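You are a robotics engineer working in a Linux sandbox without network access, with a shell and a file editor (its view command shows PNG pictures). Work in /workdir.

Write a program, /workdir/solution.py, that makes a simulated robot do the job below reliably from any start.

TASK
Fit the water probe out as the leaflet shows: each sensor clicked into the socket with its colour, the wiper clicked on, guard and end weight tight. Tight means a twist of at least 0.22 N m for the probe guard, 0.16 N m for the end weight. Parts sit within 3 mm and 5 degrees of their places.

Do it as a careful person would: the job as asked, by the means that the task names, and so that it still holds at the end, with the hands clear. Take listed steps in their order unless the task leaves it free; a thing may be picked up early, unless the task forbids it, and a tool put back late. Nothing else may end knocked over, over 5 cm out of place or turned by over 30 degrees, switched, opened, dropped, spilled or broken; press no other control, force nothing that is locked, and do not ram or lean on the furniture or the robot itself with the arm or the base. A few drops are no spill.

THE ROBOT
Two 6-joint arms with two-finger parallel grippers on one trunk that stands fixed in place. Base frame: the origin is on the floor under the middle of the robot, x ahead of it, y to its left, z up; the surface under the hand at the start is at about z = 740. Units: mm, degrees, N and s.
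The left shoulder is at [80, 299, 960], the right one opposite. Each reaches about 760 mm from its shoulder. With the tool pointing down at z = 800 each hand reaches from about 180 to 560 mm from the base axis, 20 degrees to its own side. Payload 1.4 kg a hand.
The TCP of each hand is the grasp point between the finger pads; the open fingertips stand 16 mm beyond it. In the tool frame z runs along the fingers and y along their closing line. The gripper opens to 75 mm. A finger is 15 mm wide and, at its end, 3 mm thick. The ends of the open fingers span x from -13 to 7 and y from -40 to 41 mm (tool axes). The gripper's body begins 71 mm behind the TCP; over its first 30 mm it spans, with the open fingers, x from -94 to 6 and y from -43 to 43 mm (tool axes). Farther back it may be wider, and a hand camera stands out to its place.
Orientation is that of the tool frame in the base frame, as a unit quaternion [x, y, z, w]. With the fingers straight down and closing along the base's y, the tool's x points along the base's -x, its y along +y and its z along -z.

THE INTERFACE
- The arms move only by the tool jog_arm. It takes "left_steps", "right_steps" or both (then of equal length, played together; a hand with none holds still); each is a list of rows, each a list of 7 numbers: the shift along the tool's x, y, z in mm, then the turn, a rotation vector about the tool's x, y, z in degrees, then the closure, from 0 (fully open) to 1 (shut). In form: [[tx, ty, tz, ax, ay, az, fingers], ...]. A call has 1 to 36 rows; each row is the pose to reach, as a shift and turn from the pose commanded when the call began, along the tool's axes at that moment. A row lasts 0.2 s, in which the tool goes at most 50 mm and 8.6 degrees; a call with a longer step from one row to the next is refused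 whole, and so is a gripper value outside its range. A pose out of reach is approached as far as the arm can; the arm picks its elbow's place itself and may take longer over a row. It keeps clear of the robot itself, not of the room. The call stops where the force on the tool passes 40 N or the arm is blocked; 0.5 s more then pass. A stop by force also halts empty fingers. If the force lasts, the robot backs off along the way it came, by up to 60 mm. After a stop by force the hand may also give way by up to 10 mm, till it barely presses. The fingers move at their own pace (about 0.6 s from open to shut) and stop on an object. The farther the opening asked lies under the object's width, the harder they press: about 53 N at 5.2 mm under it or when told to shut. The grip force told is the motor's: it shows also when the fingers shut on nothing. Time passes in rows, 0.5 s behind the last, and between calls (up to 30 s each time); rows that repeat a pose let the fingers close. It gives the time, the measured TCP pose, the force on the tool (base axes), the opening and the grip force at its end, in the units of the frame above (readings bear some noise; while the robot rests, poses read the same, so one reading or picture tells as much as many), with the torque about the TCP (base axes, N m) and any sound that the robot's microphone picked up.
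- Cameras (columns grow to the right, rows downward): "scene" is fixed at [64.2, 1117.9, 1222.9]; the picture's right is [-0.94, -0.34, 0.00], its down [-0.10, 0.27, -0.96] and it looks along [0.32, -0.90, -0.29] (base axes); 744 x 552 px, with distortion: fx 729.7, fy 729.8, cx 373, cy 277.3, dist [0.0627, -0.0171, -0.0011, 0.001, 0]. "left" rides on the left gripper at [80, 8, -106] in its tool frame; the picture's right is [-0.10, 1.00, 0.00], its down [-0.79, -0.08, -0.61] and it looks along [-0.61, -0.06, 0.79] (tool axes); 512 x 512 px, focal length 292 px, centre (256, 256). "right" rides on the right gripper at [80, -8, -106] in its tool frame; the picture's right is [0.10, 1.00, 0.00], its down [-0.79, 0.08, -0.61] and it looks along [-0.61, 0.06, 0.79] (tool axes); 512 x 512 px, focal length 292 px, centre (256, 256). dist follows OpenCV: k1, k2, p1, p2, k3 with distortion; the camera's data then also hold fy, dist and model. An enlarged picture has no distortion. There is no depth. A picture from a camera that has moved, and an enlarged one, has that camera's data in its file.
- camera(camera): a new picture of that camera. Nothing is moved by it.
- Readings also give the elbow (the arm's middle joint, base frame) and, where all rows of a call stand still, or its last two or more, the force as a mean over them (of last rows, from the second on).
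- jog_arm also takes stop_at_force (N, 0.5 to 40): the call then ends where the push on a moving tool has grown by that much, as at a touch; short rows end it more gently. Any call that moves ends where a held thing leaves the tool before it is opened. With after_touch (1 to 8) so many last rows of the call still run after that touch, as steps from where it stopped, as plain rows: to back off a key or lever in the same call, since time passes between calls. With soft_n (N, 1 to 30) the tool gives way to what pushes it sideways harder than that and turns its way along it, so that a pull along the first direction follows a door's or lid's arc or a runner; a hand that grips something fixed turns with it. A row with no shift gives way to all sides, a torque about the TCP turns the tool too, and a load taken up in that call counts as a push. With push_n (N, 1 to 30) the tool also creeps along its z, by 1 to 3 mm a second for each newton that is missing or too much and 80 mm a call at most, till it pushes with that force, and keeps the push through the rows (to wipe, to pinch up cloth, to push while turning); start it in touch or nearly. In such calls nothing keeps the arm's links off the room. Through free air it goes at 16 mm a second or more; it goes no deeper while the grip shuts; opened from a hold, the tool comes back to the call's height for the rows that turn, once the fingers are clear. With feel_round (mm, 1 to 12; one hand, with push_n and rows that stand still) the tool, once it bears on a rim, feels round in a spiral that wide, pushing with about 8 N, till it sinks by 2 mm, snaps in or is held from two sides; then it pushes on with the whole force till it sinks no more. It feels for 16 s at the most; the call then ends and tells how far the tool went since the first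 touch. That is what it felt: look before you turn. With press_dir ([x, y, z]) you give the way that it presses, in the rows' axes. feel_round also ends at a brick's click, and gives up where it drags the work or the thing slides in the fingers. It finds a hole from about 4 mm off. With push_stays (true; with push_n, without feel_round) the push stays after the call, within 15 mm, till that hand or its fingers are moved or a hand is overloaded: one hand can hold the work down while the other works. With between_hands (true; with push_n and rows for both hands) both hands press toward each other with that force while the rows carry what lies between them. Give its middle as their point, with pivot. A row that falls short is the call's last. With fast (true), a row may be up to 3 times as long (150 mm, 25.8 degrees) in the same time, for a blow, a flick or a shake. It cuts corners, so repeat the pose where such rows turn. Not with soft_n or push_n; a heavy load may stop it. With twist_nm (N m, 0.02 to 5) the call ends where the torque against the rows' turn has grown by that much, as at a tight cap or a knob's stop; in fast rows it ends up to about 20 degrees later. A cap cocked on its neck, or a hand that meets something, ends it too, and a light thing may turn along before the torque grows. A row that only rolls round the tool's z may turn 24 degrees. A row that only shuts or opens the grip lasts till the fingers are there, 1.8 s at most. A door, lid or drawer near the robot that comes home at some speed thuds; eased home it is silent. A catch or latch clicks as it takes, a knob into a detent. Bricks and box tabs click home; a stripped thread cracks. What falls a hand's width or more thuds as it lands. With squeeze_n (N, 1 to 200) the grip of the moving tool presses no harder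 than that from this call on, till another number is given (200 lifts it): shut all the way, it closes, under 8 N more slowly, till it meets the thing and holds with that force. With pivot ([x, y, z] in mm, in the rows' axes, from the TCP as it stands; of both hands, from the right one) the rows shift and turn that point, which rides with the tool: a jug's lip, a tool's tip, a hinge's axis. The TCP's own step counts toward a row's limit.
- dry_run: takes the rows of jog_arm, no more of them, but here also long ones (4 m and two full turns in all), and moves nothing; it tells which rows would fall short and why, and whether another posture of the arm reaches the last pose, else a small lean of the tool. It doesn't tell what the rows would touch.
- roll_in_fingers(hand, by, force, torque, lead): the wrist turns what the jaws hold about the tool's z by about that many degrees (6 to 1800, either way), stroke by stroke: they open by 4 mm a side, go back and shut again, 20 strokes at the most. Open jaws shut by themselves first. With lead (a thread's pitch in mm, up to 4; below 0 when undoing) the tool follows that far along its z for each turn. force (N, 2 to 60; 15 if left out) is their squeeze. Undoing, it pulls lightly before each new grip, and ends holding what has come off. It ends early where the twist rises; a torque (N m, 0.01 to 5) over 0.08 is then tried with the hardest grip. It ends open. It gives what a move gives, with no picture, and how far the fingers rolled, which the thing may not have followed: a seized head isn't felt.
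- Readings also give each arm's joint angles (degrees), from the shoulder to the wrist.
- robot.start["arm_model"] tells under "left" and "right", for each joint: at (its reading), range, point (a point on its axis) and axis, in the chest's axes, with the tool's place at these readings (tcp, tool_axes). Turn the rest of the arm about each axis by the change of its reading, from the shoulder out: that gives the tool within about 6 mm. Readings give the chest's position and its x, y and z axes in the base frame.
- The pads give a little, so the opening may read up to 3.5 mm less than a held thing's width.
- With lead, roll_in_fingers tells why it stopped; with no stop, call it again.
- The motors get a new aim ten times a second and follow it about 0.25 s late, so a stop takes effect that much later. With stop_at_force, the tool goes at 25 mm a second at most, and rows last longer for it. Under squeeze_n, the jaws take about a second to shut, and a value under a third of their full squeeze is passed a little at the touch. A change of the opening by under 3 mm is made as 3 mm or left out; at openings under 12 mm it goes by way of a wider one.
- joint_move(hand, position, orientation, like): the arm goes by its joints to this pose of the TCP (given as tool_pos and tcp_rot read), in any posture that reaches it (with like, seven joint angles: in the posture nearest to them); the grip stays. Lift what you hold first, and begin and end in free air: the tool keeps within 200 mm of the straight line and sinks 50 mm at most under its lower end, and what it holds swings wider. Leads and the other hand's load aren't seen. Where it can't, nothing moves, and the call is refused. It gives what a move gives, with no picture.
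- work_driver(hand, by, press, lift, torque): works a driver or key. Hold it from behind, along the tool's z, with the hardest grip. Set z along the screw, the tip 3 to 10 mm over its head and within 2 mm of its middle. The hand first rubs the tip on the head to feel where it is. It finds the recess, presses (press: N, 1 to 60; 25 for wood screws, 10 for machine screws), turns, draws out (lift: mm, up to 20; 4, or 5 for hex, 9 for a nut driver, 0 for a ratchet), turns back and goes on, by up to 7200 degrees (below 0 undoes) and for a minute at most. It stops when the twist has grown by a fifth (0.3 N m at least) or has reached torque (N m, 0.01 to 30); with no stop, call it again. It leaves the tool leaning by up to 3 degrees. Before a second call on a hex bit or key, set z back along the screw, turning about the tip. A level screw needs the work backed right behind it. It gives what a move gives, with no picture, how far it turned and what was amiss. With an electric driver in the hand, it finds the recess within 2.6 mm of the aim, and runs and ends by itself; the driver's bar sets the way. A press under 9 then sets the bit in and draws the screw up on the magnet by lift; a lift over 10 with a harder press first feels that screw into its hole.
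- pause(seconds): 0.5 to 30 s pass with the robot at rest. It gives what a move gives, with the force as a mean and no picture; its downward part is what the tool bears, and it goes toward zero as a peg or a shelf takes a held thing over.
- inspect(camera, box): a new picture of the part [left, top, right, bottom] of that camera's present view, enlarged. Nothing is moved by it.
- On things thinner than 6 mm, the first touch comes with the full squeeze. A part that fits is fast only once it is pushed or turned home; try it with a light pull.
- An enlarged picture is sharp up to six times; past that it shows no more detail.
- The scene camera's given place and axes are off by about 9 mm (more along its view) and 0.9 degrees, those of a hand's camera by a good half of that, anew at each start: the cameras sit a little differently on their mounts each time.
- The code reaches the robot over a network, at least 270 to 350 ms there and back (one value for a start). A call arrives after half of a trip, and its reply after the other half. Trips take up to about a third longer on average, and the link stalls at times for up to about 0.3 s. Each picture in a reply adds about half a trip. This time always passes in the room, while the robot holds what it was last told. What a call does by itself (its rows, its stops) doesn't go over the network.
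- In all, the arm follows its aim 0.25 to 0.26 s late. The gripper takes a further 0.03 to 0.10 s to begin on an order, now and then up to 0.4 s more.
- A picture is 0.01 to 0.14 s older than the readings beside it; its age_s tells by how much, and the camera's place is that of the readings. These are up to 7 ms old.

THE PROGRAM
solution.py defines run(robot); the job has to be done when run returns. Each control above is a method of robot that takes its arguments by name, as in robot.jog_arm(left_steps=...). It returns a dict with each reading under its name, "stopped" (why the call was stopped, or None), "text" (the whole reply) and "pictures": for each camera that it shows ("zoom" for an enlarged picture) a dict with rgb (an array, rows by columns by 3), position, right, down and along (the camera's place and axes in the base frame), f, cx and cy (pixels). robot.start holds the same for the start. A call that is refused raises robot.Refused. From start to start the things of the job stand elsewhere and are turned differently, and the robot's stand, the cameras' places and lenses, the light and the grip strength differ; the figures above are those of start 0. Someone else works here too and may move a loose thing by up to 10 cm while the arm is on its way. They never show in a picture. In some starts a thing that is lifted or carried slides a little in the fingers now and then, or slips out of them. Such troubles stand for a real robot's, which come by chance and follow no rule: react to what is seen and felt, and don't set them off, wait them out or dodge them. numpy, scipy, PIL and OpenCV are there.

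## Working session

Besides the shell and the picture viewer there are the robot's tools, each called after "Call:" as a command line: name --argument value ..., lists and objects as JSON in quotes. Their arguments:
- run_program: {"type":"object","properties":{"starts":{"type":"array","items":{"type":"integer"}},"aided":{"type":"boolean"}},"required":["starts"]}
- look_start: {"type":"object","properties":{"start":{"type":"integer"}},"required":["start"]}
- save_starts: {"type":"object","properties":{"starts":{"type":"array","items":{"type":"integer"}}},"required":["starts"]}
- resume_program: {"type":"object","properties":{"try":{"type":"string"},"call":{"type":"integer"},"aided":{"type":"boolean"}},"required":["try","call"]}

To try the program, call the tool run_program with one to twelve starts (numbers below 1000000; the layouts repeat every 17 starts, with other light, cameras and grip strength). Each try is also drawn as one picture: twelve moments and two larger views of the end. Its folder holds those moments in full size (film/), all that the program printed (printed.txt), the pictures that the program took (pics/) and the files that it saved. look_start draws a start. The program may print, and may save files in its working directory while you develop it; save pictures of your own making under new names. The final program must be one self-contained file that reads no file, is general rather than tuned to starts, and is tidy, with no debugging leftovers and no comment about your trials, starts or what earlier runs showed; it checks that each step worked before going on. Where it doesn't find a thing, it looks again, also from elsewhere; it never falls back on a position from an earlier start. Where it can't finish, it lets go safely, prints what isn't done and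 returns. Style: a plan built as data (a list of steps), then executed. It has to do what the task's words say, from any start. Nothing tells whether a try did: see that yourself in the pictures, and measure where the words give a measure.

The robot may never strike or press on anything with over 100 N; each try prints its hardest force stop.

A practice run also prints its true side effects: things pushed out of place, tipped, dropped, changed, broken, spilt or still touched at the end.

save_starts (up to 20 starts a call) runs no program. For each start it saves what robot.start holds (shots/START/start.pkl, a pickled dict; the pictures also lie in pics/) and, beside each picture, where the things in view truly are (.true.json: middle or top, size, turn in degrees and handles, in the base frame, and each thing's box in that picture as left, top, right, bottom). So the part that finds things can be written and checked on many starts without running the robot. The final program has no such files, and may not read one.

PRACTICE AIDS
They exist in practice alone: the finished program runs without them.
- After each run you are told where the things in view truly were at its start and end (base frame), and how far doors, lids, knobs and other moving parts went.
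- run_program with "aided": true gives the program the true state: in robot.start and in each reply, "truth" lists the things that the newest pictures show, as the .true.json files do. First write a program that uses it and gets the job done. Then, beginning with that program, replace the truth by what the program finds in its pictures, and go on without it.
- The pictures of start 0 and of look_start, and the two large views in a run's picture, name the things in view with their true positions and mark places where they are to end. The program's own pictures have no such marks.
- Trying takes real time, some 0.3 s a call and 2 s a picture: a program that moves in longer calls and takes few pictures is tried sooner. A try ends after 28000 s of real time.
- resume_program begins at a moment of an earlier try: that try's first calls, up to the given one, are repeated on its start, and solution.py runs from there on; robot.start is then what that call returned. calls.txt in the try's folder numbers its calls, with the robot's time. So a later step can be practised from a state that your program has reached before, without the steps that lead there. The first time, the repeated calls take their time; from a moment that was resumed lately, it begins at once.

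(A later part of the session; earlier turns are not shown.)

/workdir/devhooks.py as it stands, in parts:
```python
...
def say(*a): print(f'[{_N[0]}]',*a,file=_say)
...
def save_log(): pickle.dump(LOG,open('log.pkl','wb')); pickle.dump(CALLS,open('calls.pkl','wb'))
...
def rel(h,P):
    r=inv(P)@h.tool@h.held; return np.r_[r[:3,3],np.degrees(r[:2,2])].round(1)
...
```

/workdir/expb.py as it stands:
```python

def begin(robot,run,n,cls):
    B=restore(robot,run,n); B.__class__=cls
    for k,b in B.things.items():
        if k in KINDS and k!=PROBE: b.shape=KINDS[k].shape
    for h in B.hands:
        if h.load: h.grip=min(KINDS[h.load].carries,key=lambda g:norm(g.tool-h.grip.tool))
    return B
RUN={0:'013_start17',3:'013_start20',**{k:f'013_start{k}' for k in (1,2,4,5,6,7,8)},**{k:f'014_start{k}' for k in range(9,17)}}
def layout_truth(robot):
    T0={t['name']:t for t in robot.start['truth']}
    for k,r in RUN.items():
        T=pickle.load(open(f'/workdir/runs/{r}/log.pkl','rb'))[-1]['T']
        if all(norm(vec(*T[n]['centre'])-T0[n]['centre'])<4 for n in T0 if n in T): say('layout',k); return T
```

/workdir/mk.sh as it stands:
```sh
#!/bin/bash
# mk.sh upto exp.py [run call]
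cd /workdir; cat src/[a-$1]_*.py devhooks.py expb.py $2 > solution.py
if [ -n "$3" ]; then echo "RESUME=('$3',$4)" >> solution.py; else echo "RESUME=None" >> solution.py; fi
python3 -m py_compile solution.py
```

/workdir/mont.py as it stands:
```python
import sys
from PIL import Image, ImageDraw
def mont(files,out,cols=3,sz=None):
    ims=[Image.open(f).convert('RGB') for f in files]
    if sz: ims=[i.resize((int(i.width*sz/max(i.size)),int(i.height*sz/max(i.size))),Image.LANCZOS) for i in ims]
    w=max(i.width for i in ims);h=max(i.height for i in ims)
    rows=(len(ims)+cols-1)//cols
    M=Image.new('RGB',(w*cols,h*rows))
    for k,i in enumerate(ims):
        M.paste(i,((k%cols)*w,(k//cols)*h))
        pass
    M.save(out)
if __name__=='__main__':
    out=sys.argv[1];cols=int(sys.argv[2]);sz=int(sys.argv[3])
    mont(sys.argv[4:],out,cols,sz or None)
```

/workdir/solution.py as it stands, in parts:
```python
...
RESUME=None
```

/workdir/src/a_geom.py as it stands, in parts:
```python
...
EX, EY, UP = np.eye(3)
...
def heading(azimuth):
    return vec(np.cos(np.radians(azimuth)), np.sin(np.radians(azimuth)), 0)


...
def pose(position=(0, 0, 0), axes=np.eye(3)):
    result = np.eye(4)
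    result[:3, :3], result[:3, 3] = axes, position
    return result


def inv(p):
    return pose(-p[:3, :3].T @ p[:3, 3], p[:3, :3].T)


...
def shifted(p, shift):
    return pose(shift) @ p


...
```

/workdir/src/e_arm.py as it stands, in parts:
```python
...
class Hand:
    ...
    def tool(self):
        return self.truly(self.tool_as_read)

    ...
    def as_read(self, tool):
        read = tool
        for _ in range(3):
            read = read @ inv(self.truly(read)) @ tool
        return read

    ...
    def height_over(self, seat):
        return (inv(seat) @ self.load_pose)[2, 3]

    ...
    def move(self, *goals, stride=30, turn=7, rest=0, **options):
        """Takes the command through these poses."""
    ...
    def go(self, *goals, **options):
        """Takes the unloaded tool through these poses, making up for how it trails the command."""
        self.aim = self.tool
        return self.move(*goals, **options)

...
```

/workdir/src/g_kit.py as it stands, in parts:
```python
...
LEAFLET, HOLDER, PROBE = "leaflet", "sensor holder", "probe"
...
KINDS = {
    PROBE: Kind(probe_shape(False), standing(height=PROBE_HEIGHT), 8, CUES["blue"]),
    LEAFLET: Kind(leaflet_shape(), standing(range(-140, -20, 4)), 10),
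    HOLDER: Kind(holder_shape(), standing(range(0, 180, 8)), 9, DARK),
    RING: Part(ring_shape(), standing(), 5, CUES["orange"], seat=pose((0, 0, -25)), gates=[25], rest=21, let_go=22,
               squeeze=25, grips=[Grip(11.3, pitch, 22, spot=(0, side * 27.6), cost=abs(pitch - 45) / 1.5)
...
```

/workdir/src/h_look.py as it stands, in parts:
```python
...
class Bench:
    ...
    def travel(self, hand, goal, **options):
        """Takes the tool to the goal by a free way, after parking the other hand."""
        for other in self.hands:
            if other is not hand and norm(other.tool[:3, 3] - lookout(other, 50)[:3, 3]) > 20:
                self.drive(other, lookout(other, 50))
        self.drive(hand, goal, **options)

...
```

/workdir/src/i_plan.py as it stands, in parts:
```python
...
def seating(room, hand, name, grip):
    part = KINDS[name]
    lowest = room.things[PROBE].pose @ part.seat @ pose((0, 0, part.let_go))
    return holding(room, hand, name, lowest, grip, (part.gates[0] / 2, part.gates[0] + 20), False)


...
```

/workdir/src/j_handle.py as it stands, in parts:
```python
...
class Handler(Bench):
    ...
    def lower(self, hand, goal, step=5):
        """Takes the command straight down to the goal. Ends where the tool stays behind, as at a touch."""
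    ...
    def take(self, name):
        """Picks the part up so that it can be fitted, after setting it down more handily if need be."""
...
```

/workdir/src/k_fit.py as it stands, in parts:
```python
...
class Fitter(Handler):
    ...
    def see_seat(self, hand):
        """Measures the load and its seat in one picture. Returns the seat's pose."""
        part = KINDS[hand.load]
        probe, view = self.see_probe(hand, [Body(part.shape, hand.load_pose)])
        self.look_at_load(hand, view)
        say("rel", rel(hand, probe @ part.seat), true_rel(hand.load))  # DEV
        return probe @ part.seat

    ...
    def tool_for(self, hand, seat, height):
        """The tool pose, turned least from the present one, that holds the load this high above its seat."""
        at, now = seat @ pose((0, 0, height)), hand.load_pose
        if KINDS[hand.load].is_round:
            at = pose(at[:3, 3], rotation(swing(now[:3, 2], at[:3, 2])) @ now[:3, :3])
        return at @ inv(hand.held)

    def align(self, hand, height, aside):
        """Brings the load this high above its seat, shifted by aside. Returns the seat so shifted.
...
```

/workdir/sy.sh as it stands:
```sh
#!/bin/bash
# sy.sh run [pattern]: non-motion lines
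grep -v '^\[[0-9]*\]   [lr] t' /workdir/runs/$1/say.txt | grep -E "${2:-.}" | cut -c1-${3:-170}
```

```bash
cd /workdir && for s in 18 19 20 21; do echo "== $s"; ./sy.sh 042_start$s 'STEP|press' 150 | awk '/STEP/{if(l)print n, l; n=$3" "$4; l=""} /press/{l=$0} END{print n,l}'; done
```

```text
== 18
green sensor [114] press 20 [-1.55  1.85 -9.05] [-5.6  5.1 20.1] True
yellow sensor [153] press 16 [-0.35  1.99 -5.87] [-4.3  3.9 18.2] True
red sensor [184] press 16 [-1.2   0.58 -5.96] [-8.8  8.1 19.3] True
blue sensor [222] press 24 [ -3.88   2.05 -10.01] [-3.8  2.  23.6] True
wiper shaft [265] press 16 [ 0.05 -0.33 -5.19] [-3.6 -1.5 16.3] True
wiper brush [312] press 20 [-1.9   0.56 -8.03] [-7.   3.3 19.6] True
probe guard 
== 19
green sensor [101] press 24 [ -1.5    0.6  -14.86] [-6.5  4.1 21.2] False
green sensor [132] press 20 [-0.89  1.5  -8.73] [-6.5  3.  21.7] True
yellow sensor [167] press 28 [ -3.3    2.02 -15.19] [-6.2  3.4 24.5] True
red sensor [230] press 20 [-3.2   1.1  -9.74] [-9.9  5.4 22.7] True
blue sensor [262] press 16 [-1.11  1.4  -5.33] [-9.5  4.7 18.1] True
wiper shaft [304] press 24 [ -0.91   0.6  -14.36] [-5.3  3.5 23.4] False
wiper shaft [348] press 24 [ -1.71   1.1  -14.57] [-6.7  3.8 21.1] False
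wiper shaft [388] press 24 [  0.2    0.5  -11.75] [-4.   3.1 23.2] False
wiper shaft [440] press 24 [ -1.09   1.7  -14.35] [-3.6  2.1 23.5] False
wiper shaft [480] press 24 [ -0.2    0.5  -12.34] [-4.1  2.  23.2] False
== 20
green sensor [102] press 16 [-1.74  1.37 -6.27] [-7.3  5.1 16.1] True
yellow sensor [130] press 20 [-1.53  1.39 -8.2 ] [-3.9  4.8 19.3] True
red sensor [189] press 12 [-1.07  1.47 -3.9 ] [-8.1  6.7 15.6] True
blue sensor [219] press 12 [-0.88  0.38 -3.97] [-8.8  2.7 21.5] True
wiper shaft [259] press 16 [-1.59  0.4  -6.29] [-4.6 -0.9 19.4] True
wiper brush 
== 21
green sensor [112] press 20 [-2.2   2.24 -9.83] [-7.6  3.5 23. ] True
yellow sensor [149] press 20 [-0.76  1.01 -6.61] [-1.8  1.5 19.4] True
red sensor [249] press 12 [-1.34 -0.07 -4.88] [-11.9   7.6  16.1] True
wiper shaft [325] press 16 [-0.45  1.03 -6.08] [-6.1  2.2 15.1] True
wiper brush [353] press 16 [-0.76  0.74 -6.16] [-8.1  3.7 16.2] True
end weight 
```

```bash
cd /workdir && for s in 18 21; do ./sy.sh 042_start$s 'STEP|choice|lowered|gauge|rel' 150 | sed -n '/STEP wiper shaft/,/STEP probe guard/p' | grep -v ' rel ' ; done; ./sy.sh 042_start20 'gauge wiper shaft'; ./sy.sh 042_start21 'STEP|choice|lowered|gauge|TROUBLE|press' 150 | sed -n '/STEP red/,/STEP wiper shaft/p'; python3 mont.py tmp/m.png 3 500 runs/042_start20/dbg/0290_probe_brush.jpg runs/042_start20/dbg/0296_probe_brush.jpg runs/042_start20/dbg/0292_probe_brush.jpg
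```

```text
[226] STEP wiper shaft 65 362.3
[226] choice wiper shaft right 0 24 False
[250] lowered 78 68.5 [1.  1.3 0.1] ('T', 509, -91, 907, -152, 1)
[260] lowered 12 0.8 [2.6 3.1 5.1] ('T', 509, -90, 839, -152, 1)
[269] gauge wiper shaft 0.95 [0.06 0.03 0.24] [-0.04  0.02 -0.02] ('T', 510, -90, 838, -152, 0)
[269] STEP wiper brush 69 429.4
[269] choice wiper brush left 15 21 False
[293] lowered 7.8 6.5 [ 2.3 -3.   4.7] ('T', 510, -98, 923, -90, 1)
[299] lowered 7.8 6.8 [ 2.1 -6.2  7. ] ('T', 510, -98, 924, -90, 2)
[307] lowered 7.8 1.1 [ 1.5 -5.1  5.9] ('T', 510, -97, 918, -89, 1)
[316] gauge wiper brush 0.98 [-0.05 -0.13  0.41] [ 0.58 -0.05  0.82] ('T', 510, -97, 917, -89, 0)
[316] STEP probe guard 74 498.2
[281] STEP wiper shaft 63 389.7
[281] choice wiper shaft left 0 24 False
[307] lowered 78 65.2 [ 2.  -1.9  1.1] ('T', 559, 60, 902, -78, 1)
[320] lowered 12 1.8 [0.2 0.8 1.4] ('T', 560, 60, 841, -77, 1)
[329] gauge wiper shaft 0.98 [-0.13 -0.24  0.34] [-0.17  0.06  0.02] ('T', 560, 60, 838, -76, 0)
[329] STEP wiper brush 68 452.7
[329] choice wiper brush left 13 23 False
[349] lowered 7.8 0.7 [ 2.6 -3.1  4.6] ('T', 560, 53, 918, -90, 0)
[357] gauge wiper brush 0.93 [ 0.12 -0.06  0.38] [ 0.06 -0.27 -0.54] ('T', 560, 53, 917, -91, 0)
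[357] STEP probe guard 71 492.9
[263] gauge wiper shaft 0.95 [0.12 0.24 0.14] [-0.21 -0.08 -0.01] ('T', 510, -40, 838, -164, 0)
[153] STEP red sensor 46 240.9
[153] choice red sensor left 0 30 False
[175] lowered 12 9.7 [-9.3  5.1 11.2] ('T', 550, 47, 849, -103, 1)
[186] lowered 12 10.5 [-0.7  0.4  9. ] ('T', 550, 46, 849, -103, 1)
[195] lowered 12 10.6 [-1.7  0.1 11.8] ('T', 551, 47, 849, -102, 2)
[206] lowered 12 9.9 [ 0.5 -1.2  9.3] ('T', 549, 47, 848, -102, 1)
[208] TROUBLE the red sensor does not go in ('T', 549, 46, 850, -102, 2)
[208] STEP red sensor 54 303.2
[217] lowered 12 10.5 [-0.8 -0.2 12.6] ('T', 551, 47, 849, -102, 1)
[227] lowered 12 8.4 [-3.2  1.2 13.3] ('T', 550, 48, 848, -101, 1)
[236] lowered 12 11.8 [0.6 0.3 9.2] ('T', 554, 46, 850, -101, 1)
[245] lowered 12 2.4 [0.4 0.1 1.7] ('T', 549, 48, 840, -101, 2)
[247] press 4 [-0.09  0.8  -1.11] [-1.   0.1  9.7] False
[248] press 8 [-0.02  1.01 -2.69] [-6.7  3.9 12.1] False
[249] press 12 [-1.34 -0.07 -4.88] [-11.9   7.6  16.1] True
[253] gauge red sensor 0.98 [0.09 0.37 0.45] [-0.55  0.23  0.16] ('T', 548, 48, 838, -100, 0)
[253] STEP blue sensor 59 354.5
[253] choice blue sensor left 0 16 False
[275] lowered 12 7.7 [-5.8  1.7 12.1] ('T', 548, 71, 848, -99, 1)
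[281] gauge blue sensor 0.99 [0.12 0.24 0.03] [-0.1   0.15  0.03] ('T', 548, 71, 838, -101, 0)
[281] STEP wiper shaft 63 389.7
```

View /workdir/tmp/m.png

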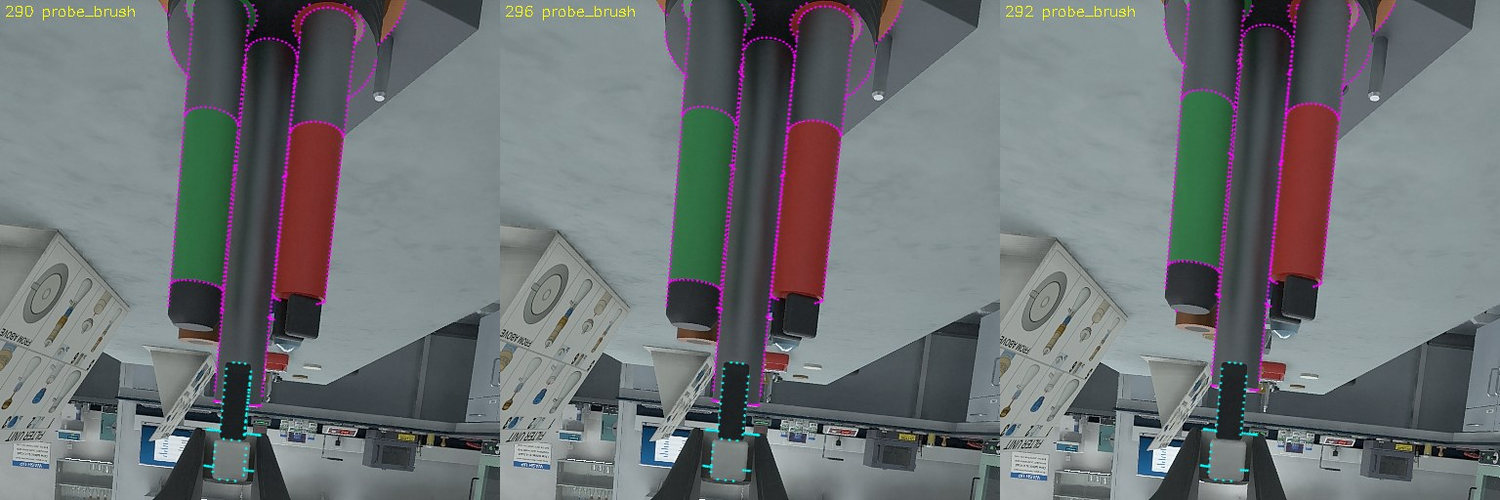

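```bash
cd /workdir && grep -l feel_round *.py src_bak3/* 2>/dev/null; grep -n feel_round exp*.py | cut -c1-220; grep -l feel_round runs/*/say.txt runs/*/printed.txt 2>/dev/null; grep -h feel_round runs/*/say.txt runs/*/printed.txt 2>/dev/null | cut -c1-520 | head -12
```

```text
(no output)
```

```bash
cd /workdir && sed -n '/^\[286\]/,/^\[296\]/p' runs/042_start20/say.txt | cut -c1-170; echo; sed -n '/^\[178\]/,/^\[197\]/p' runs/042_start21/say.txt | grep -v 'probe red\|load red' | cut -c1-170
```

```text
[286] probe wiper brush 0.93 [-0.84  2.44 -1.44] [0.3  0.2  0.44]
[286] load wiper brush 0.89 [-0.03  0.11  0.04] [-0.34  0.01 -0.01]
[286] rel [ 0.5 -0.5 12.9 -0.   0.1] ('T', 510, -46, 929, -92, 1)
[287]   r t432.6 [505.56 -54.46 952.04] n2 err [0.73 0.05 0.87] [-0.   -0.22  0.07] F[1.1, -0.6, 1.6] T[0.03, 0.05, 0.04] gap 12.9/56.5  
[288]   r t433.8 [504.94 -54.21 950.16] n2 err [0.32 0.19 3.98] [0.72 0.17 0.16] F[1.1, -2.3, 6.1] T[-0.08, 0.05, -0.05] gap 12.9/56.9  
[289]   r t434.8 [504.65 -53.79 949.59] n1 err [0.01 0.59 6.86] [1.28 0.13 0.2 ] F[3.6, -5.3, 8.4] T[-0.06, 0.08, 0.01] gap 12.9/57.3  
[289] lowered 7.8 6.6 [ 3.6 -5.3  8.4] ('T', 511, -46, 923, -92, 2)
[290] probe wiper brush 0.96 [-1.57  2.96 -2.21] [0.33 0.22 0.45]
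[290] load wiper brush 0.9 [ 0.2   0.06 -0.08] [-0.3   0.41 -0.37]
[290] rel [-0.4  0.   7.2  0.8  0. ] ('T', 511, -46, 923, -92, 2)
[291]   r t436.9 [505.35 -54.67 956.04] n1 err [ 0.65  0.07 -0.13] [ 0.3   0.15 -0.12] F[8.8, 1.4, 0.1] T[-0.01, 0.06, -0.01] gap 12.9/57.1  
[292] probe wiper brush 0.94 [-0.46  2.13  0.11] [0.31 0.04 0.48]
[292] load wiper brush 0.9 [-0.19  0.03  0.11] [-0.04 -0.37 -0.17]
[292] rel [-0.1 -0.1 11.3  0.2  0.1] ('T', 510, -46, 928, -92, 1)
[293]   r t439.0 [505.13 -54.2  951.21] n2 err [-0.2   0.42  0.16] [-0.01 -0.22  0.06] F[3.4, -0.2, 1.6] T[-0.08, 0.0, -0.04] gap 12.9/57.1  
[294]   r t440.2 [505.22 -53.86 950.48] n2 err [-0.16  0.9   4.44] [0.63 0.03 0.08] F[4.7, -3.1, 7.5] T[-0.16, 0.09, -0.04] gap 12.9/56.9  
[295]   r t441.2 [505.08 -53.97 950.06] n1 err [-0.33  1.07  5.77] [1.02 0.09 0.09] F[2.3, -1.9, 7.2] T[-0.08, 0.19, -0.01] gap 12.9/57.6  
[295] lowered 7.8 5.5 [ 2.3 -1.9  7.2] ('T', 511, -46, 924, -92, 2)
[296] probe wiper brush 0.96 [-1.17  2.84 -1.88] [0.33 0.19 0.49]

[178] rel [-0.7  1.3 15.5 -0.1  0. ] ('T', 549, 47, 852, -103, 2)
[179]   l t273.6 [542.87  48.85 927.88] n3 err [ 0.88 -0.57  0.77] [-0.02  0.09  0.05] F[6.4, -2.7, 0.4] T[0.06, 0.12, 0.0] gap 10.9/58.6  
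[180] rel [ 0.6 -0.7 16.7  0.1 -0.2] ('T', 551, 48, 854, -103, 2)
[181]   l t275.6 [541.16  49.35 926.11] n2 err [-0.68  1.22 -1.03] [-0.02  0.33 -0.11] F[2.6, -2.1, 0.7] T[0.04, 0.04, -0.04] gap 10.9/59.3  
[182] rel [ 1.2  0.4 15.4  0.  -0.4] ('T', 550, 49, 852, -103, 2)
[183]   l t277.6 [540.99  46.96 926.16] n2 err [-0.09 -1.14 -0.56] [ 0.14 -0.15 -0.01] F[5.9, -3.2, 0.8] T[-0.03, 0.1, 0.01] gap 10.9/59.1  
[184] rel [-0.5 -0.  15.2 -0.1  0.2] ('T', 550, 47, 852, -103, 2)
[185]   l t279.6 [540.99  46.57 922.35] n2 err [-0.09 -0.61  1.18] [-0.07 -0.14  0.09] F[-0.3, 0.9, 2.8] T[0.02, 0.18, -0.05] gap 10.9/58.7  
[186]   l t280.9 [540.89  47.16 921.44] n2 err [-0.26 -0.39  5.28] [-0.09 -0.25  0.1 ] F[-0.7, 0.4, 9.0] T[0.13, 0.43, -0.03] gap 10.9/58.8  
[186] lowered 12 10.5 [-0.7  0.4  9. ] ('T', 550, 46, 849, -103, 1)
[187] rel [-0.8 -0.1 12.4 -0.1  0.1] ('T', 550, 46, 849, -103, 1)
[188]   l t282.6 [540.3   47.16 924.86] n1 err [-0.69  0.2  -1.31] [ 0.08 -0.17  0.03] F[-3.0, 2.7, -2.2] T[-0.09, -0.05, 0.01] gap 10.9/59.1  
[189] rel [-0.6 -0.  14.7 -0.2  0.1] ('T', 550, 47, 852, -103, 2)
[190]   l t284.8 [542.7   45.75 928.65] n3 err [ 0.89 -1.76  2.51] [-0.27  0.14  0.05] F[-2.4, 1.6, 1.6] T[0.02, 0.03, -0.07] gap 10.9/59.2  
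[191] rel [-2.6 -1.2 18.5  0.2 -0. ] ('T', 552, 45, 855, -103, 2)
[192]   l t286.8 [542.77  48.65 924.87] n2 err [-0.14  1.09 -1.31] [-0.23  0.13  0.1 ] F[0.8, -0.5, 1.4] T[0.04, 0.05, -0.01] gap 10.9/58.9  
[193] rel [-0.4 -0.8 14.7  0.2 -0.2] ('T', 551, 47, 852, -103, 2)
[194]   l t288.8 [543.07  48.95 922.35] n2 err [0.15 0.47 2.49] [-0.02 -0.1   0.01] F[1.0, -1.1, 6.1] T[0.1, 0.28, -0.03] gap 10.9/58.9  
[195]   l t290.0 [542.88  49.34 920.74] n2 err [-0.06  1.15  5.87] [-0.11 -0.35  0.11] F[-1.7, 0.1, 11.8] T[0.19, 0.55, -0.02] gap 10.9/59.6  
[195] lowered 12 10.6 [-1.7  0.1 11.8] ('T', 551, 47, 849, -102, 2)
[196] rel [-0.3 -1.  12.5  0.2 -0.2] ('T', 551, 47, 849, -102, 2)
[197]   l t291.8 [543.7   49.43 925.34] n1 err [0.92 0.78 0.47] [-0.11 -0.35  0.11] F[-5.2, 2.7, -0.9] T[-0.03, -0.09, 0.05] gap 10.9/58.8  
```

```bash
cd /workdir && grep CHECKPOINT runs/042_start21/say.txt | head -3; grep CHECKPOINT runs/042_start20/say.txt | head -8; cat > exp23.py <<'EOF'

def run(robot):
    B=begin(robot,*RESUME,Fitter)
    try:
        name='red sensor'; part=KINDS[name]
        hand=B.take(name)
        choice=seating(B.room,hand,name,hand.grip)
        seat=B.things[PROBE].pose@part.seat
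        spin=inv(seat)@choice.tool@inv(hand.grip.tool)
        B.travel(hand,seat@pose((0,0,32))@spin@hand.grip.tool)
        for az in (0,90,180,270):
          for method in ('feel','own'):
            seat=B.align(hand,16,1.8*heading(az)); start=hand.tool
            B.lower(hand,B.tool_for(hand,seat,4))
            s=B.see_seat(hand); say('RES before',az,method,rel(hand,s))
            t0=B.link.reading['t']
            if method=='feel':
                down=[float(x) for x in hand.as_read(hand.aim)[:3,:3].T@-UP]
                hand.move(hand.aim,rest=1,push_n=6,feel_round=3,press_dir=down)
            else:
                c=hand.aim
                hand.move(*[shifted(c,(0.5+3.2*k/34)*heading(45*k)) for k in range(35)],c)
            s=B.see_seat(hand); say('RES after',az,method,rel(hand,s),round(B.link.reading['t']-t0,1),hand.force)
            hand.go(shifted(hand.tool,(18-hand.height_over(s))*UP),stride=5)
    except Exception: say(traceback.format_exc()[-900:])
    save_log()
EOF
n=$(grep -m1 CHECKPOINT runs/042_start21/say.txt | awk '{print $3}'); ./mk.sh l exp23.py 042_start21 $n; echo $n
```

```text
[52] CHECKPOINT 52 bumper ring
[81] CHECKPOINT 81 green sensor
[116] CHECKPOINT 116 yellow sensor
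[52] CHECKPOINT 52 bumper ring
[76] CHECKPOINT 76 green sensor
[106] CHECKPOINT 106 yellow sensor
[134] CHECKPOINT 134 red sensor
[193] CHECKPOINT 193 blue sensor
[223] CHECKPOINT 223 wiper shaft
[263] CHECKPOINT 263 wiper brush
[315] CHECKPOINT 315 wiper brush
52
```

Call:
resume_program --try "042_start21" --call 52 --aided true

```text
start 21: the program ran to its end; ended at 319 s after 128 calls; force stops 2, the hardest at 60 N; side effects: wj conductivity is still touched; picture: runs/043_start21/film.png
truly, at the start (base frame, mm): bumper ring middle [523.0, -282.0, 745.0], turned 63.0 degrees; green oxygen sensor middle [500.0, 262.0, 783.0], turned -103.0 degrees; blue acidity sensor middle [492.0, 227.0, 783.0], turned -103.0 degrees; yellow turbidity sensor middle [484.0, 192.0, 783.0], turned -103.0 degrees; red conductivity sensor middle [476.0, 157.0, 783.0], turned -103.0 degrees; wiper shaft middle [468.0, 122.0, 795.0], turned -103.0 degrees; wiper brush middle [457.0, 76.0, 780.0], turned -103.0 degrees; probe guard middle [540.0, -150.0, 769.0], turned 82.0 degrees; end weight middle [657.0, -3.0, 750.0], turned 26.0 degrees; silicone bung middle [520.0, 615.0, 753.0], turned -90.0 degrees; sensor holder middle [479.0, 170.0, 765.0], turned -103.0 degrees; funnel lid middle [585.0, 555.0, 753.0], turned -90.0 degrees
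truly, at the end (base frame, mm): bumper ring middle [523.0, -282.0, 745.0], turned 63.0 degrees; blue acidity sensor middle [492.0, 227.0, 783.0], turned -103.0 degrees; yellow turbidity sensor middle [484.0, 192.0, 783.0], turned -103.0 degrees; red conductivity sensor middle [547.0, 49.0, 891.0], turned -99.0 degrees; wiper shaft middle [468.0, 122.0, 795.0], turned -103.0 degrees; wiper brush middle [457.0, 76.0, 780.0], turned -103.0 degrees; probe guard middle [540.0, -150.0, 769.0], turned 82.0 degrees; end weight middle [657.0, -3.0, 750.0], turned 26.0 degrees; sensor holder middle [479.0, 170.0, 765.0], turned -103.0 degrees; probe leaflet middle [856.0, 98.0, 873.0], turned -87.0 degrees
```

```bash
cd /workdir && grep -E 'RES|feel_round|REFUSED|Trace|Error' runs/043_start21/say.txt | cut -c1-620
```

```text
[78] RES before 0 feel [-0.5 -0.6  9.3 -0.1 -0.3]
[79]   l t150.2 [538.86  54.08 907.32] n2 err [-1.83  5.46 -6.21] [-2.94 -3.   -1.4 ] F[-2.3, -0.3, 10.4] T[0.1, 0.35, -0.02] gap 10.7/59.2 {'push_n': 6, 'feel_round': 3, 'press_dir': [0.75, -0.01, 0.66]} the left tool went since the first touch: [-1.0, 2.7, -0.5]
[80] RES after 0 feel [-0.7 -1.1  0.5  2.   0.7] 18.4 [-2.3 -0.3 10.4]
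[92] RES before 0 own [-0.4 -1.   9.5 -0.  -0. ]
[94] RES after 0 own [-0.3 -1.   9.4 -0.2 -0.5] 8.7 [-2.6  2.2  8.5]
[102] RES before 90 feel [-0.  -0.6  5.1  0.1  0. ]
[103]   l t198.6 [535.91  53.89 904.26] n2 err [-1.35  1.92 -9.22] [-5.36 -8.64  1.01] F[-0.8, -0.3, 9.0] T[-0.09, -0.09, -0.02] gap 10.7/59.5 {'push_n': 6, 'feel_round': 3, 'press_dir': [0.79, -0.01, 0.61]} the left tool went since the first touch: [-0.9, 1.7, -1.0]
[104] RES after 90 feel [-0.6 -1.3  0.7  1.7  1.1] 18.5 [-0.8 -0.3  9. ]
[121] RES before 90 own [-0.2 -1.1  9.6  0.2  0. ]
[123] RES after 90 own [ 0.  -0.5  5.6  0.3 -0.4] 8.7 [-5.1  3.2 -0.6]
[135] RES before 180 feel [-0.2 -0.2  6.8  0.1  0.2]
[136]   l t256.2 [533.83  48.18 907.18] n2 err [-0.14 -0.66 -5.92] [-2.9  -6.89  1.9 ] F[6.4, -1.7, 5.3] T[0.1, -0.1, -0.05] gap 10.5/59.0 {'push_n': 6, 'feel_round': 3, 'press_dir': [0.82, -0.01, 0.57]} the left tool went since the first touch: [-0.6, -0.2, -0.6] | stops so far: 1, the hardest at 40 N
[137] RES after 180 feel [-0.6 -1.1  0.7  0.4  1.3] 18.4 [ 6.4 -1.7  5.3]
[153] RES before 180 own [-0.4 -0.3  7.6  0.1  0.4]
[155] RES after 180 own [-0.2 -0.3  5.6  0.3  0.2] 8.7 [-1.5  0.2 -1.2]
[163] RES before 270 feel [-2.  -1.6 10.6 -0.3  0.4]
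[164]   l t295.8 [536.98  47.57 909.48] n2 err [ 1.24 -0.75 -3.84] [-1.12 -4.07  0.73] F[-1.4, 1.2, 2.4] T[0.1, 0.17, 0.01] gap 10.5/58.6 {'push_n': 6, 'feel_round': 3, 'press_dir': [0.83, -0.01, 0.55]} the left tool went since the first touch: [-0.2, 0.8, -10.3] | stops so far: 2, the hardest at 60 N | stopped in row 2 (left hand): it sank and bears again, or is held from two sides; the commanded pose is now the measured one
[165] RES after 270 feel [-0.4 -1.   0.7 -0.8  0.1] 5.5 [-1.4  1.2  2.4]
[177] RES before 270 own [-1.8 -1.3 10.7  0.2 -0.5]
[179] RES after 270 own [-0.1 -0.2  6.5 -0.6 -2.5] 8.7 [-1.1  1.1 -0.7]
```

```bash
cd /workdir && sed -n '/^\[153\]/,/^\[253\]/p' runs/042_start21/say.txt | grep -E 'probe red|load red|probe None|look|gripped' | cut -c1-130 | awk 'NR<16 || NR>74'; python3 mont.py tmp/m.png 2 750 runs/042_start21/dbg/0184_probe_red.jpg runs/042_start21/dbg/0187_probe_red.jpg
```

```text
[153] probe None 0.87 [ 0.52  0.16 -0.72] [-0.42 -0.36  0.07]
[155] look red sensor 0.97 [470.32 157.51 743.06] [ 1.11  0.12 -0.94] [0.2  0.21 0.  ] ('T', 476, 157, 744, -103, 0)
[157] look red sensor 0.98 [469.97 156.52 742.88] [-0.36 -0.99 -0.18] [0.19 0.43 0.02] ('T', 476, 157, 744, -103, 0)
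[161] gripped 10.9 [-1.09  1.17 -0.64]
[164] load red sensor 0.98 [-0.83 -0.2   0.63] [ 0.08 -1.12 -0.06]
[166] probe red sensor 0.95 [ 0.29  0.48 -0.01] [-0.26 -0.02 -0.11]
[166] load red sensor 0.98 [ 0.11  0.09 -0.76] [ 0.05 -0.36 -0.03]
[168] probe red sensor 0.89 [-0.25 -0.68  0.26] [-0.33 -0.04 -0.32]
[168] load red sensor 0.94 [ 0.12 -0.04 -0.55] [ 0.11 -0.16 -0.06]
[170] probe red sensor 0.89 [-0.69 -0.94 -0.02] [-0.26 -0.02 -0.3 ]
[170] load red sensor 0.96 [-0.08  0.01 -0.18] [-0.02 -0.43 -0.04]
[172] probe red sensor 0.9 [-0.58 -1.29  0.04] [-0.29  0.02 -0.37]
[172] load red sensor 0.96 [-0.   -0.   -0.13] [ 0.02 -0.15 -0.01]
[176] probe red sensor 0.9 [-0.81 -0.53 -2.55] [-0.2   0.26 -0.32]
[176] load red sensor 0.97 [ 0.36 -0.03 -0.43] [ 0.01  0.55 -0.02]
```

View /workdir/tmp/m.png

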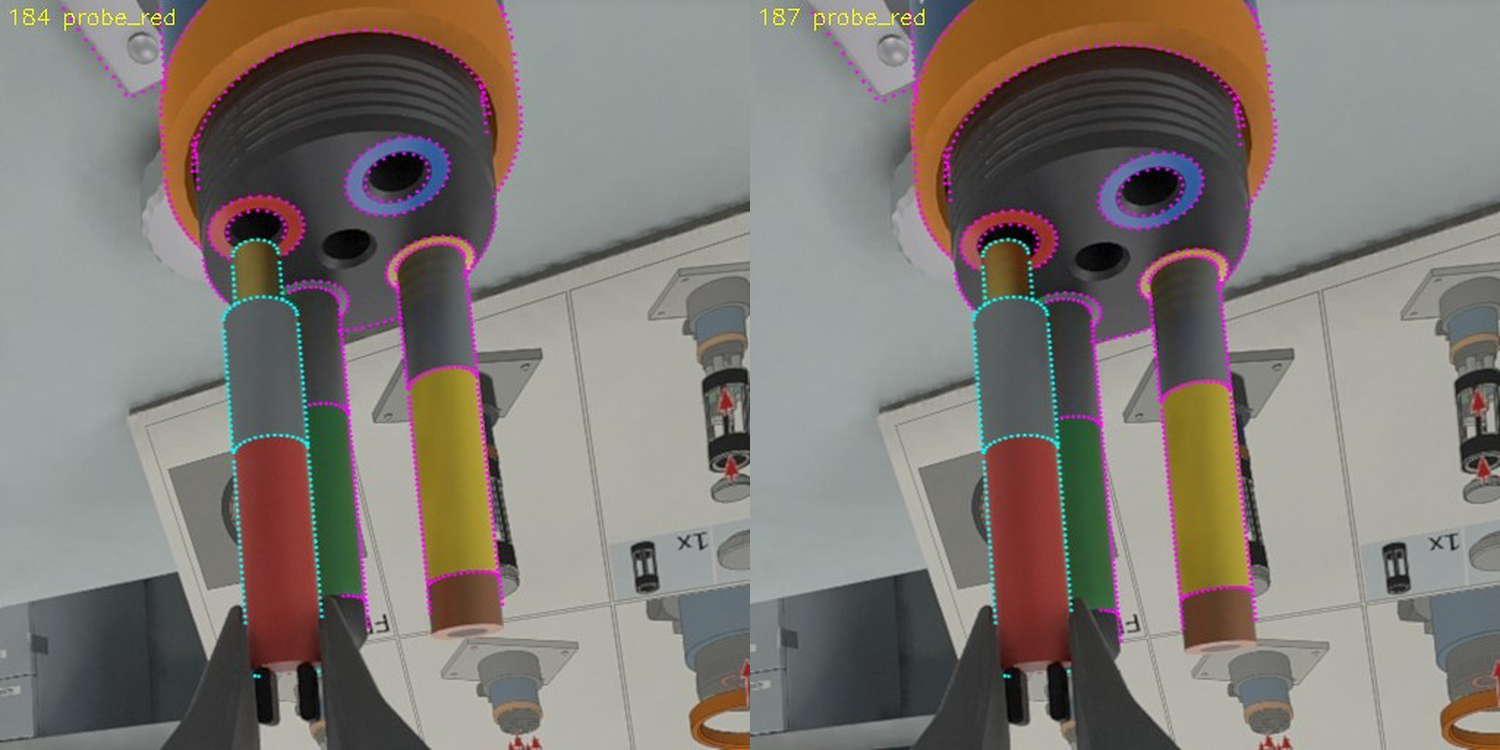

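```bash
cd /workdir && cat src/d_vision.py
```

```text
# ------------------------------------------------------------------ fitting shapes to pictures

class Body:
    """A shape at a pose. slack gives how far a fit may shift (mm) and turn (degrees) it, as a
    6 x 6 covariance in base axes; a body without slack stays where it is."""

    def __init__(self, shape, at, slack=None):
        self.shape, self.pose, self.slack = shape, at.copy(), slack


def slack(shift, turn, axes=np.eye(3)):
    both = np.kron(np.eye(2), axes)
    return both @ np.diag(np.r_[np.ones(3) * shift, np.ones(3) * turn] ** 2) @ both.T


def sample(image, pixels):
    at = pixels.astype(np.float32)
    return cv2.remap(image, at[..., 0], at[..., 1], cv2.INTER_LINEAR, borderMode=cv2.BORDER_REPLICATE)


class View:
    """A picture without distortion, with the camera's pose and the bodies that may hide things in it."""

    def __init__(self, picture):
        self.f, self.centre = picture["f"], vec(picture["cx"], picture["cy"]) - 0.5
        rgb = np.ascontiguousarray(picture["rgb"], np.uint8)
        if picture.get("dist") is not None:
            ideal = np.array([[self.f, 0, self.centre[0]], [0, self.f, self.centre[1]], [0, 0, 1]])
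            real = ideal.copy()
            real[1, 1] = picture.get("fy", self.f)
            rgb = cv2.undistort(rgb, real, vec(*picture["dist"]), None, ideal)
        axes = np.column_stack([picture["right"], picture["down"], picture["along"]])
        self.pose = pose(picture["position"], Rotation.from_matrix(axes).as_matrix())
        self.rgb, self.size = rgb, vec(rgb.shape[1], rgb.shape[0])
        self.tone = np.sqrt(rgb.astype(np.float32) + 4) * 12
        self.blockers, self.slack, self._blurred = [], None, {}

    @property
    def eye(self):
        return self.pose[:3, 3]

    def blurred(self, sigma):
        sigma = max(round(sigma * 2) / 2, 0.8)
        if sigma not in self._blurred:
            self._blurred[sigma] = cv2.GaussianBlur(self.tone, (0, 0), sigma)
        return self._blurred[sigma]

    def paint(self, cue):
        """For each pixel, from 0 to 1, whether it has the cue's colour, taking the table's as neutral."""
        tint = self.rgb / np.median(self.rgb[::4, ::4].reshape(-1, 3), axis=0).clip(20)
        level = tint.mean(2)
        if cue is DARK:
            return np.clip((0.78 - level) / 0.2, 0, 1).astype(np.float32)
        chroma = (tint - level[..., None]) / (level[..., None] + 0.15)
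        amount = chroma @ cue
        pure = amount > 0.88 * np.linalg.norm(chroma, axis=2)
        return (pure * np.clip((amount - 0.15) / 0.15, 0, 1)).astype(np.float32)

    def roughness(self, pixels):
        return abs(sample(self.blurred(1), pixels[None]) - sample(self.blurred(2.5), pixels[None]))[0].max(1)

    def is_blank(self, body):
        """Whether the picture shows no edges where the body has none."""
        blank = body.shape.blank
        return not blank or np.percentile(self.roughness(self.project(apply(body.pose, blank))), 85) < 2.5

    def like_table(self, pixels):
        """Whether the picture is even around each pixel, and about as bright as most of it is."""
        rough = np.max([self.roughness(pixels + step) for step in itertools.product((-4, 0, 4), repeat=2)], axis=0)
        level = sample(self.tone, pixels[None])[0].mean(1) / np.median(self.tone[::4, ::4])
        return (rough < 3) & (abs(level - 1) < 0.15)

    def depth(self, points):
        return (np.asarray(points) - self.eye) @ self.pose[:3, 2]

    def project(self, points):
        local = apply(inv(self.pose), points)
        return self.centre + self.f * local[..., :2] / np.maximum(local[..., 2:], 1)

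    def contains(self, pixels, border=3):
        return ((pixels > border) & (pixels < self.size - 1 - border)).all(-1)

    def ray(self, pixel):
        return unit(self.pose[:3, :3] @ np.r_[(pixel - self.centre) / self.f, 1])

    def on_level(self, pixel, z):
        ray = self.ray(pixel)
        return self.eye + ray * (z - self.eye[2]) / min(ray[2], -1e-3)

    def hidden(self, points, bodies=()):
        hidden = np.zeros(len(points), bool)
        for body in [*self.blockers, *bodies]:
            back = inv(body.pose)
            hidden |= body.shape.hides(apply(back, self.eye), apply(back, points), 0.6)
        return hidden

    def outline(self, body, others=(), whole=False):
        """The body's visible edge points: place, pixel, the picture's direction to the inner side, and cue.
        whole keeps those too that are outside the picture or behind other things."""
        rows, seen = body.shape.edges(apply(inv(body.pose), self.eye))
        rows = rows[seen]
        points, axes = apply(body.pose, rows[:, :3]), body.pose[:3, :3]
        pixels = self.project(points)
        tangent = self.project(points + 0.1 * rows[:, 3:6] @ axes.T) - pixels
        inner = self.project(points + 0.1 * rows[:, 6:9] @ axes.T) - pixels
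        length = np.maximum(np.linalg.norm(tangent, axis=1, keepdims=True), 1e-9)
        normal = tangent[:, ::-1] * [1, -1] / length
        normal *= np.where((normal * inner).sum(1, keepdims=True) < 0, -1, 1)
        depth = self.depth(points)
        keep = (depth > 20) & (length[:, 0] * depth > 0.015 * self.f)
        if not whole:
            keep &= self.contains(pixels) & ~self.hidden(points, [other for other in others if other is not body])
        return points[keep], pixels[keep], normal[keep], rows[keep, 9:]

    def contrast(self, pixels, normal, cues, reach):
        """How strong an edge there is at each offset along each normal."""
        step = max(0.5, reach / 12)
        offsets = np.arange(-np.ceil(reach / step) - 2, np.ceil(reach / step) + 3) * step
        sigma = max(step, 0.8)
        grid = pixels[:, None] + offsets[None, :, None] * normal[:, None]
        profile = np.mean([sample(self.blurred(sigma), grid + aside * normal[:, None, ::-1] * [1, -1])
                           for aside in (-2 * sigma, 0, 2 * sigma)], axis=0)
        slope = (profile[:, 2:] - profile[:, :-2]) * (1.25 * np.hypot(sigma, 0.8) / step)
        strength = np.where(cues.any(1)[:, None], np.einsum("nkc,nc->nk", slope, cues).clip(0),
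                            np.linalg.norm(slope, axis=2))
        return offsets[1:-1], strength

    def match(self, pixels, normal, cues, reach):
        """The offset of the likeliest edge along each normal, and how far it can be trusted."""
        offsets, strength = self.contrast(pixels, normal, cues, reach)
        before, here, after = strength[:, :-2], strength[:, 1:-1], strength[:, 2:]
        trust = np.where((here > before) & (here >= after), here ** 2 / (here ** 2 + 14 ** 2), 0)
        best = (trust * np.exp(-0.7 * (offsets[1:-1] / reach) ** 2)).argmax(1)
        pick = np.arange(len(best)), best
        bend = np.minimum(before[pick] - 2 * here[pick] + after[pick], -1e-6)
        fine = np.clip(0.5 * (before[pick] - after[pick]) / bend, -0.5, 0.5)
        return offsets[1:-1][best] + fine * (offsets[1] - offsets[0]), trust[pick]

    def agreement(self, body, others=(), within=0.5):
        """The share of the body's outline that the picture shows, and the number of points tried."""
        points, pixels, normal, cues = self.outline(body, others)
        if len(points) < 8:
            return 0.0, len(points)
        reach = max(1.2, within * self.f / np.median(self.depth(points)))
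        offset, trust = self.match(pixels, normal, cues, 1.5 * reach)
        return float(np.mean((abs(offset) < reach) & (trust > 0.2))), len(points)


def nudged(at, change):
    return shifted(turned(at, change[3:], at[:3, 3]), change[:3])


def fit(views, bodies, reaches=(3, 2, 1.2, 0.7, 0.5, 0.4)):
    """Moves the bodies and views that have slack till the outlines lie on the pictures' edges.
    Each round looks for edges within the next reach (mm). Returns their covariances."""
    free = [thing for thing in [*bodies, *views] if thing.slack is not None]
    slot = {id(thing): slice(6 * k, 6 * k + 6) for k, thing in enumerate(free)}
    prior = block_diag(*[np.linalg.inv(thing.slack) for thing in free])
    moved, normal_matrix = np.zeros(len(prior)), prior
    for reach in reaches:
        rows, offsets, trusts, scales = [], [], [], []
        for view in views:
            for body in bodies:
                points, pixels, normal, cues = view.outline(body, bodies)
                if len(points) < 4:
                    continue
                depth = view.depth(points)
                span = max(2.0, reach * view.f / np.median(depth))
                offset, trust = view.match(pixels, normal, cues, span)
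                slant = -(normal * (pixels - view.centre)).sum(1) / view.f
                pull = np.column_stack([normal, slant]) @ view.pose[:3, :3].T * (view.f / depth)[:, None]
                row = np.zeros((len(points), len(prior)))
                for thing, sign in ((body, 1), (view, -1)):
                    if id(thing) in slot:
                        lever = np.radians(np.cross(points - thing.pose[:3, 3], pull))
                        row[:, slot[id(thing)]] = sign * np.hstack([pull, lever])
                rows.append(row), offsets.append(offset), trusts.append(trust), scales.append(0 * trust + span)
        if not rows:
            break
        rows, offsets, trusts, scales = (np.concatenate(part) for part in (rows, offsets, trusts, scales))
        change = np.zeros(len(prior))
        for width in (1.0, 0.6, 0.35, 0.25, 0.2):
            weight = trusts / (1 + ((offsets - rows @ change) / (width * scales)) ** 2) ** 2 / (0.4 * scales) ** 2
            normal_matrix = prior + rows.T @ (rows * weight[:, None])
            change = np.linalg.solve(normal_matrix, rows.T @ (weight * offsets) - prior @ moved)
        moved += change
        for thing in free:
            thing.pose = nudged(thing.pose, change[slot[id(thing)]])
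    spread = np.linalg.inv(normal_matrix)
    return [spread[slot[id(thing)], slot[id(thing)]] for thing in free]


def slide(view, body, radius, others=()):
    """The sideways shift of the body, within radius (mm), at which its outline suits the picture best."""
    points, pixels, normal, cues = view.outline(body, others)
    if len(points) < 8:
        return np.zeros(3)
    depth = np.median(view.depth(points))
    span = radius * view.f / depth
    step = max(1.0, span / 28)
    shifts = np.mgrid[-28:29, -28:29].reshape(2, -1).T * span / 28
    some = slice(None, None, 1 + len(points) // 160)
    scores = edge_score(view, pixels[None, some] + shifts[:, None], normal[None, some], cues[some], step).mean(1)
    best = shifts[(scores * np.exp(-0.15 * (shifts ** 2).sum(1) / span ** 2)).argmax()]
    return view.pose[:3, :2] @ best * depth / view.f


def edge_score(view, pixels, normal, cues, sigma):
    """The edge strength, from 0 to 1, for each trial (first axis) under each of its points (second axis)."""
    sigma = max(sigma, 1.0)
    sides = [sample(view.blurred(sigma), pixels + 1.5 * sigma * aside)
             for aside in (normal, -normal, normal[..., ::-1] * [1, -1], normal[..., ::-1] * [-1, 1])]
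    across, lengthwise = sides[0] - sides[1], sides[2] - sides[3]
    strength = np.where(cues.any(-1), (across * cues).sum(-1), np.linalg.norm(across, axis=-1))
    strength = (strength - np.linalg.norm(lengthwise, axis=-1)).clip(0)
    return strength / (strength + 12) * view.contains(pixels)


def settle(view, body, radius, others=(), depths=(0,)):
    """Finds the body within radius (mm) of its pose, trying each of the depths. Returns the agreement."""
    fixed = [Body(other.shape, other.pose) for other in others]
    ray = unit(body.pose[:3, 3] - view.eye)
    trials = []
    for depth in depths:
        trial = Body(body.shape, shifted(body.pose, depth * ray), body.slack)
        trial.pose = shifted(trial.pose, slide(view, trial, radius, fixed))
        seen = copy.copy(view)
        seen.blockers = view.blockers + fixed
        fit([seen], [trial], [r for r in (4, 3, 2.2, 1.5, 1, 0.7, 0.5, 0.4) if r < max(1.6, radius / 3)])
        trials.append((view.agreement(trial, fixed)[0], trial.pose))
    score, body.pose = max(trials, key=lambda trial: trial[0])
    return score



def scan(view, shape, rests, middle, radius, grain, cue=None):
    """Poses with their scores, the likeliest first, of a shape that lies on the table within radius (mm) of middle,
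    in one of the rest poses. With a cue, only the outline of the patches of that colour counts."""
    cell = 12 * grain
    steps = np.arange(-np.ceil(radius / cell - 0.5), np.ceil(radius / cell - 0.5) + 1) * cell
    shifts = np.array([(x, y, 0) for x in range(-6, 6) for y in range(-6, 6)]) * grain
    paint = None if cue is None else cv2.GaussianBlur(view.paint(cue), (0, 0), 0.3 * grain * view.f / 500)
    found = []
    for spot in (vec(middle[0] + x, middle[1] + y, 0) for x in steps for y in steps
                 if np.hypot(x, y) < radius + cell / 2):
        centre = spot + UP * TABLE
        scale = view.f / max(view.depth(centre), 1)
        if view.depth(centre) < 60 or not view.contains(view.project(centre), -cell * scale):
            continue
        for rest in rests:
            at = shifted(rest, spot)
            points, _, normal, cues = view.outline(Body(shape, at), whole=True)
            chosen = np.ones(len(points), bool) if cue is None or cue is DARK else cues @ cue > 0.99
            if cue is DARK:
                beyond = view.eye + 3 * (points - 3 * normal @ view.pose[:3, :2].T - view.eye)
                chosen &= ~shape.hides(apply(inv(at), view.eye), apply(inv(at), beyond), 0)
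            chosen = np.flatnonzero(chosen)[::1 + chosen.sum() // 56]
            if len(chosen) < 8 or len(points) < 0.25 * shape.count():
                continue
            trials = view.project(points[chosen] + shifts[:, None])
            if cue is None:
                values = edge_score(view, trials, normal[None, chosen], cues[chosen], 0.5 * grain * scale)
            else:
                aside = 0.6 * grain * scale * normal[chosen]
                inner = sample(paint, trials + aside) * view.contains(trials)
                if inner.max() < 0.3:
                    break
                values = inner - sample(paint, trials - aside) * view.contains(trials)
            best = values.mean(1).argmax()
            shown = ~view.hidden(points[chosen] + shifts[best])
            found.append((float((values[best] * shown).mean()), shifted(at, shifts[best])))
    tried = []
    for score, at in sorted(found, key=lambda trial: -trial[0]):
        centre = apply(at, shape.skin().mean(0))
        if all(norm(centre - other) > 4 * grain for other in tried):
            tried.append(centre)
            yield score, at
```

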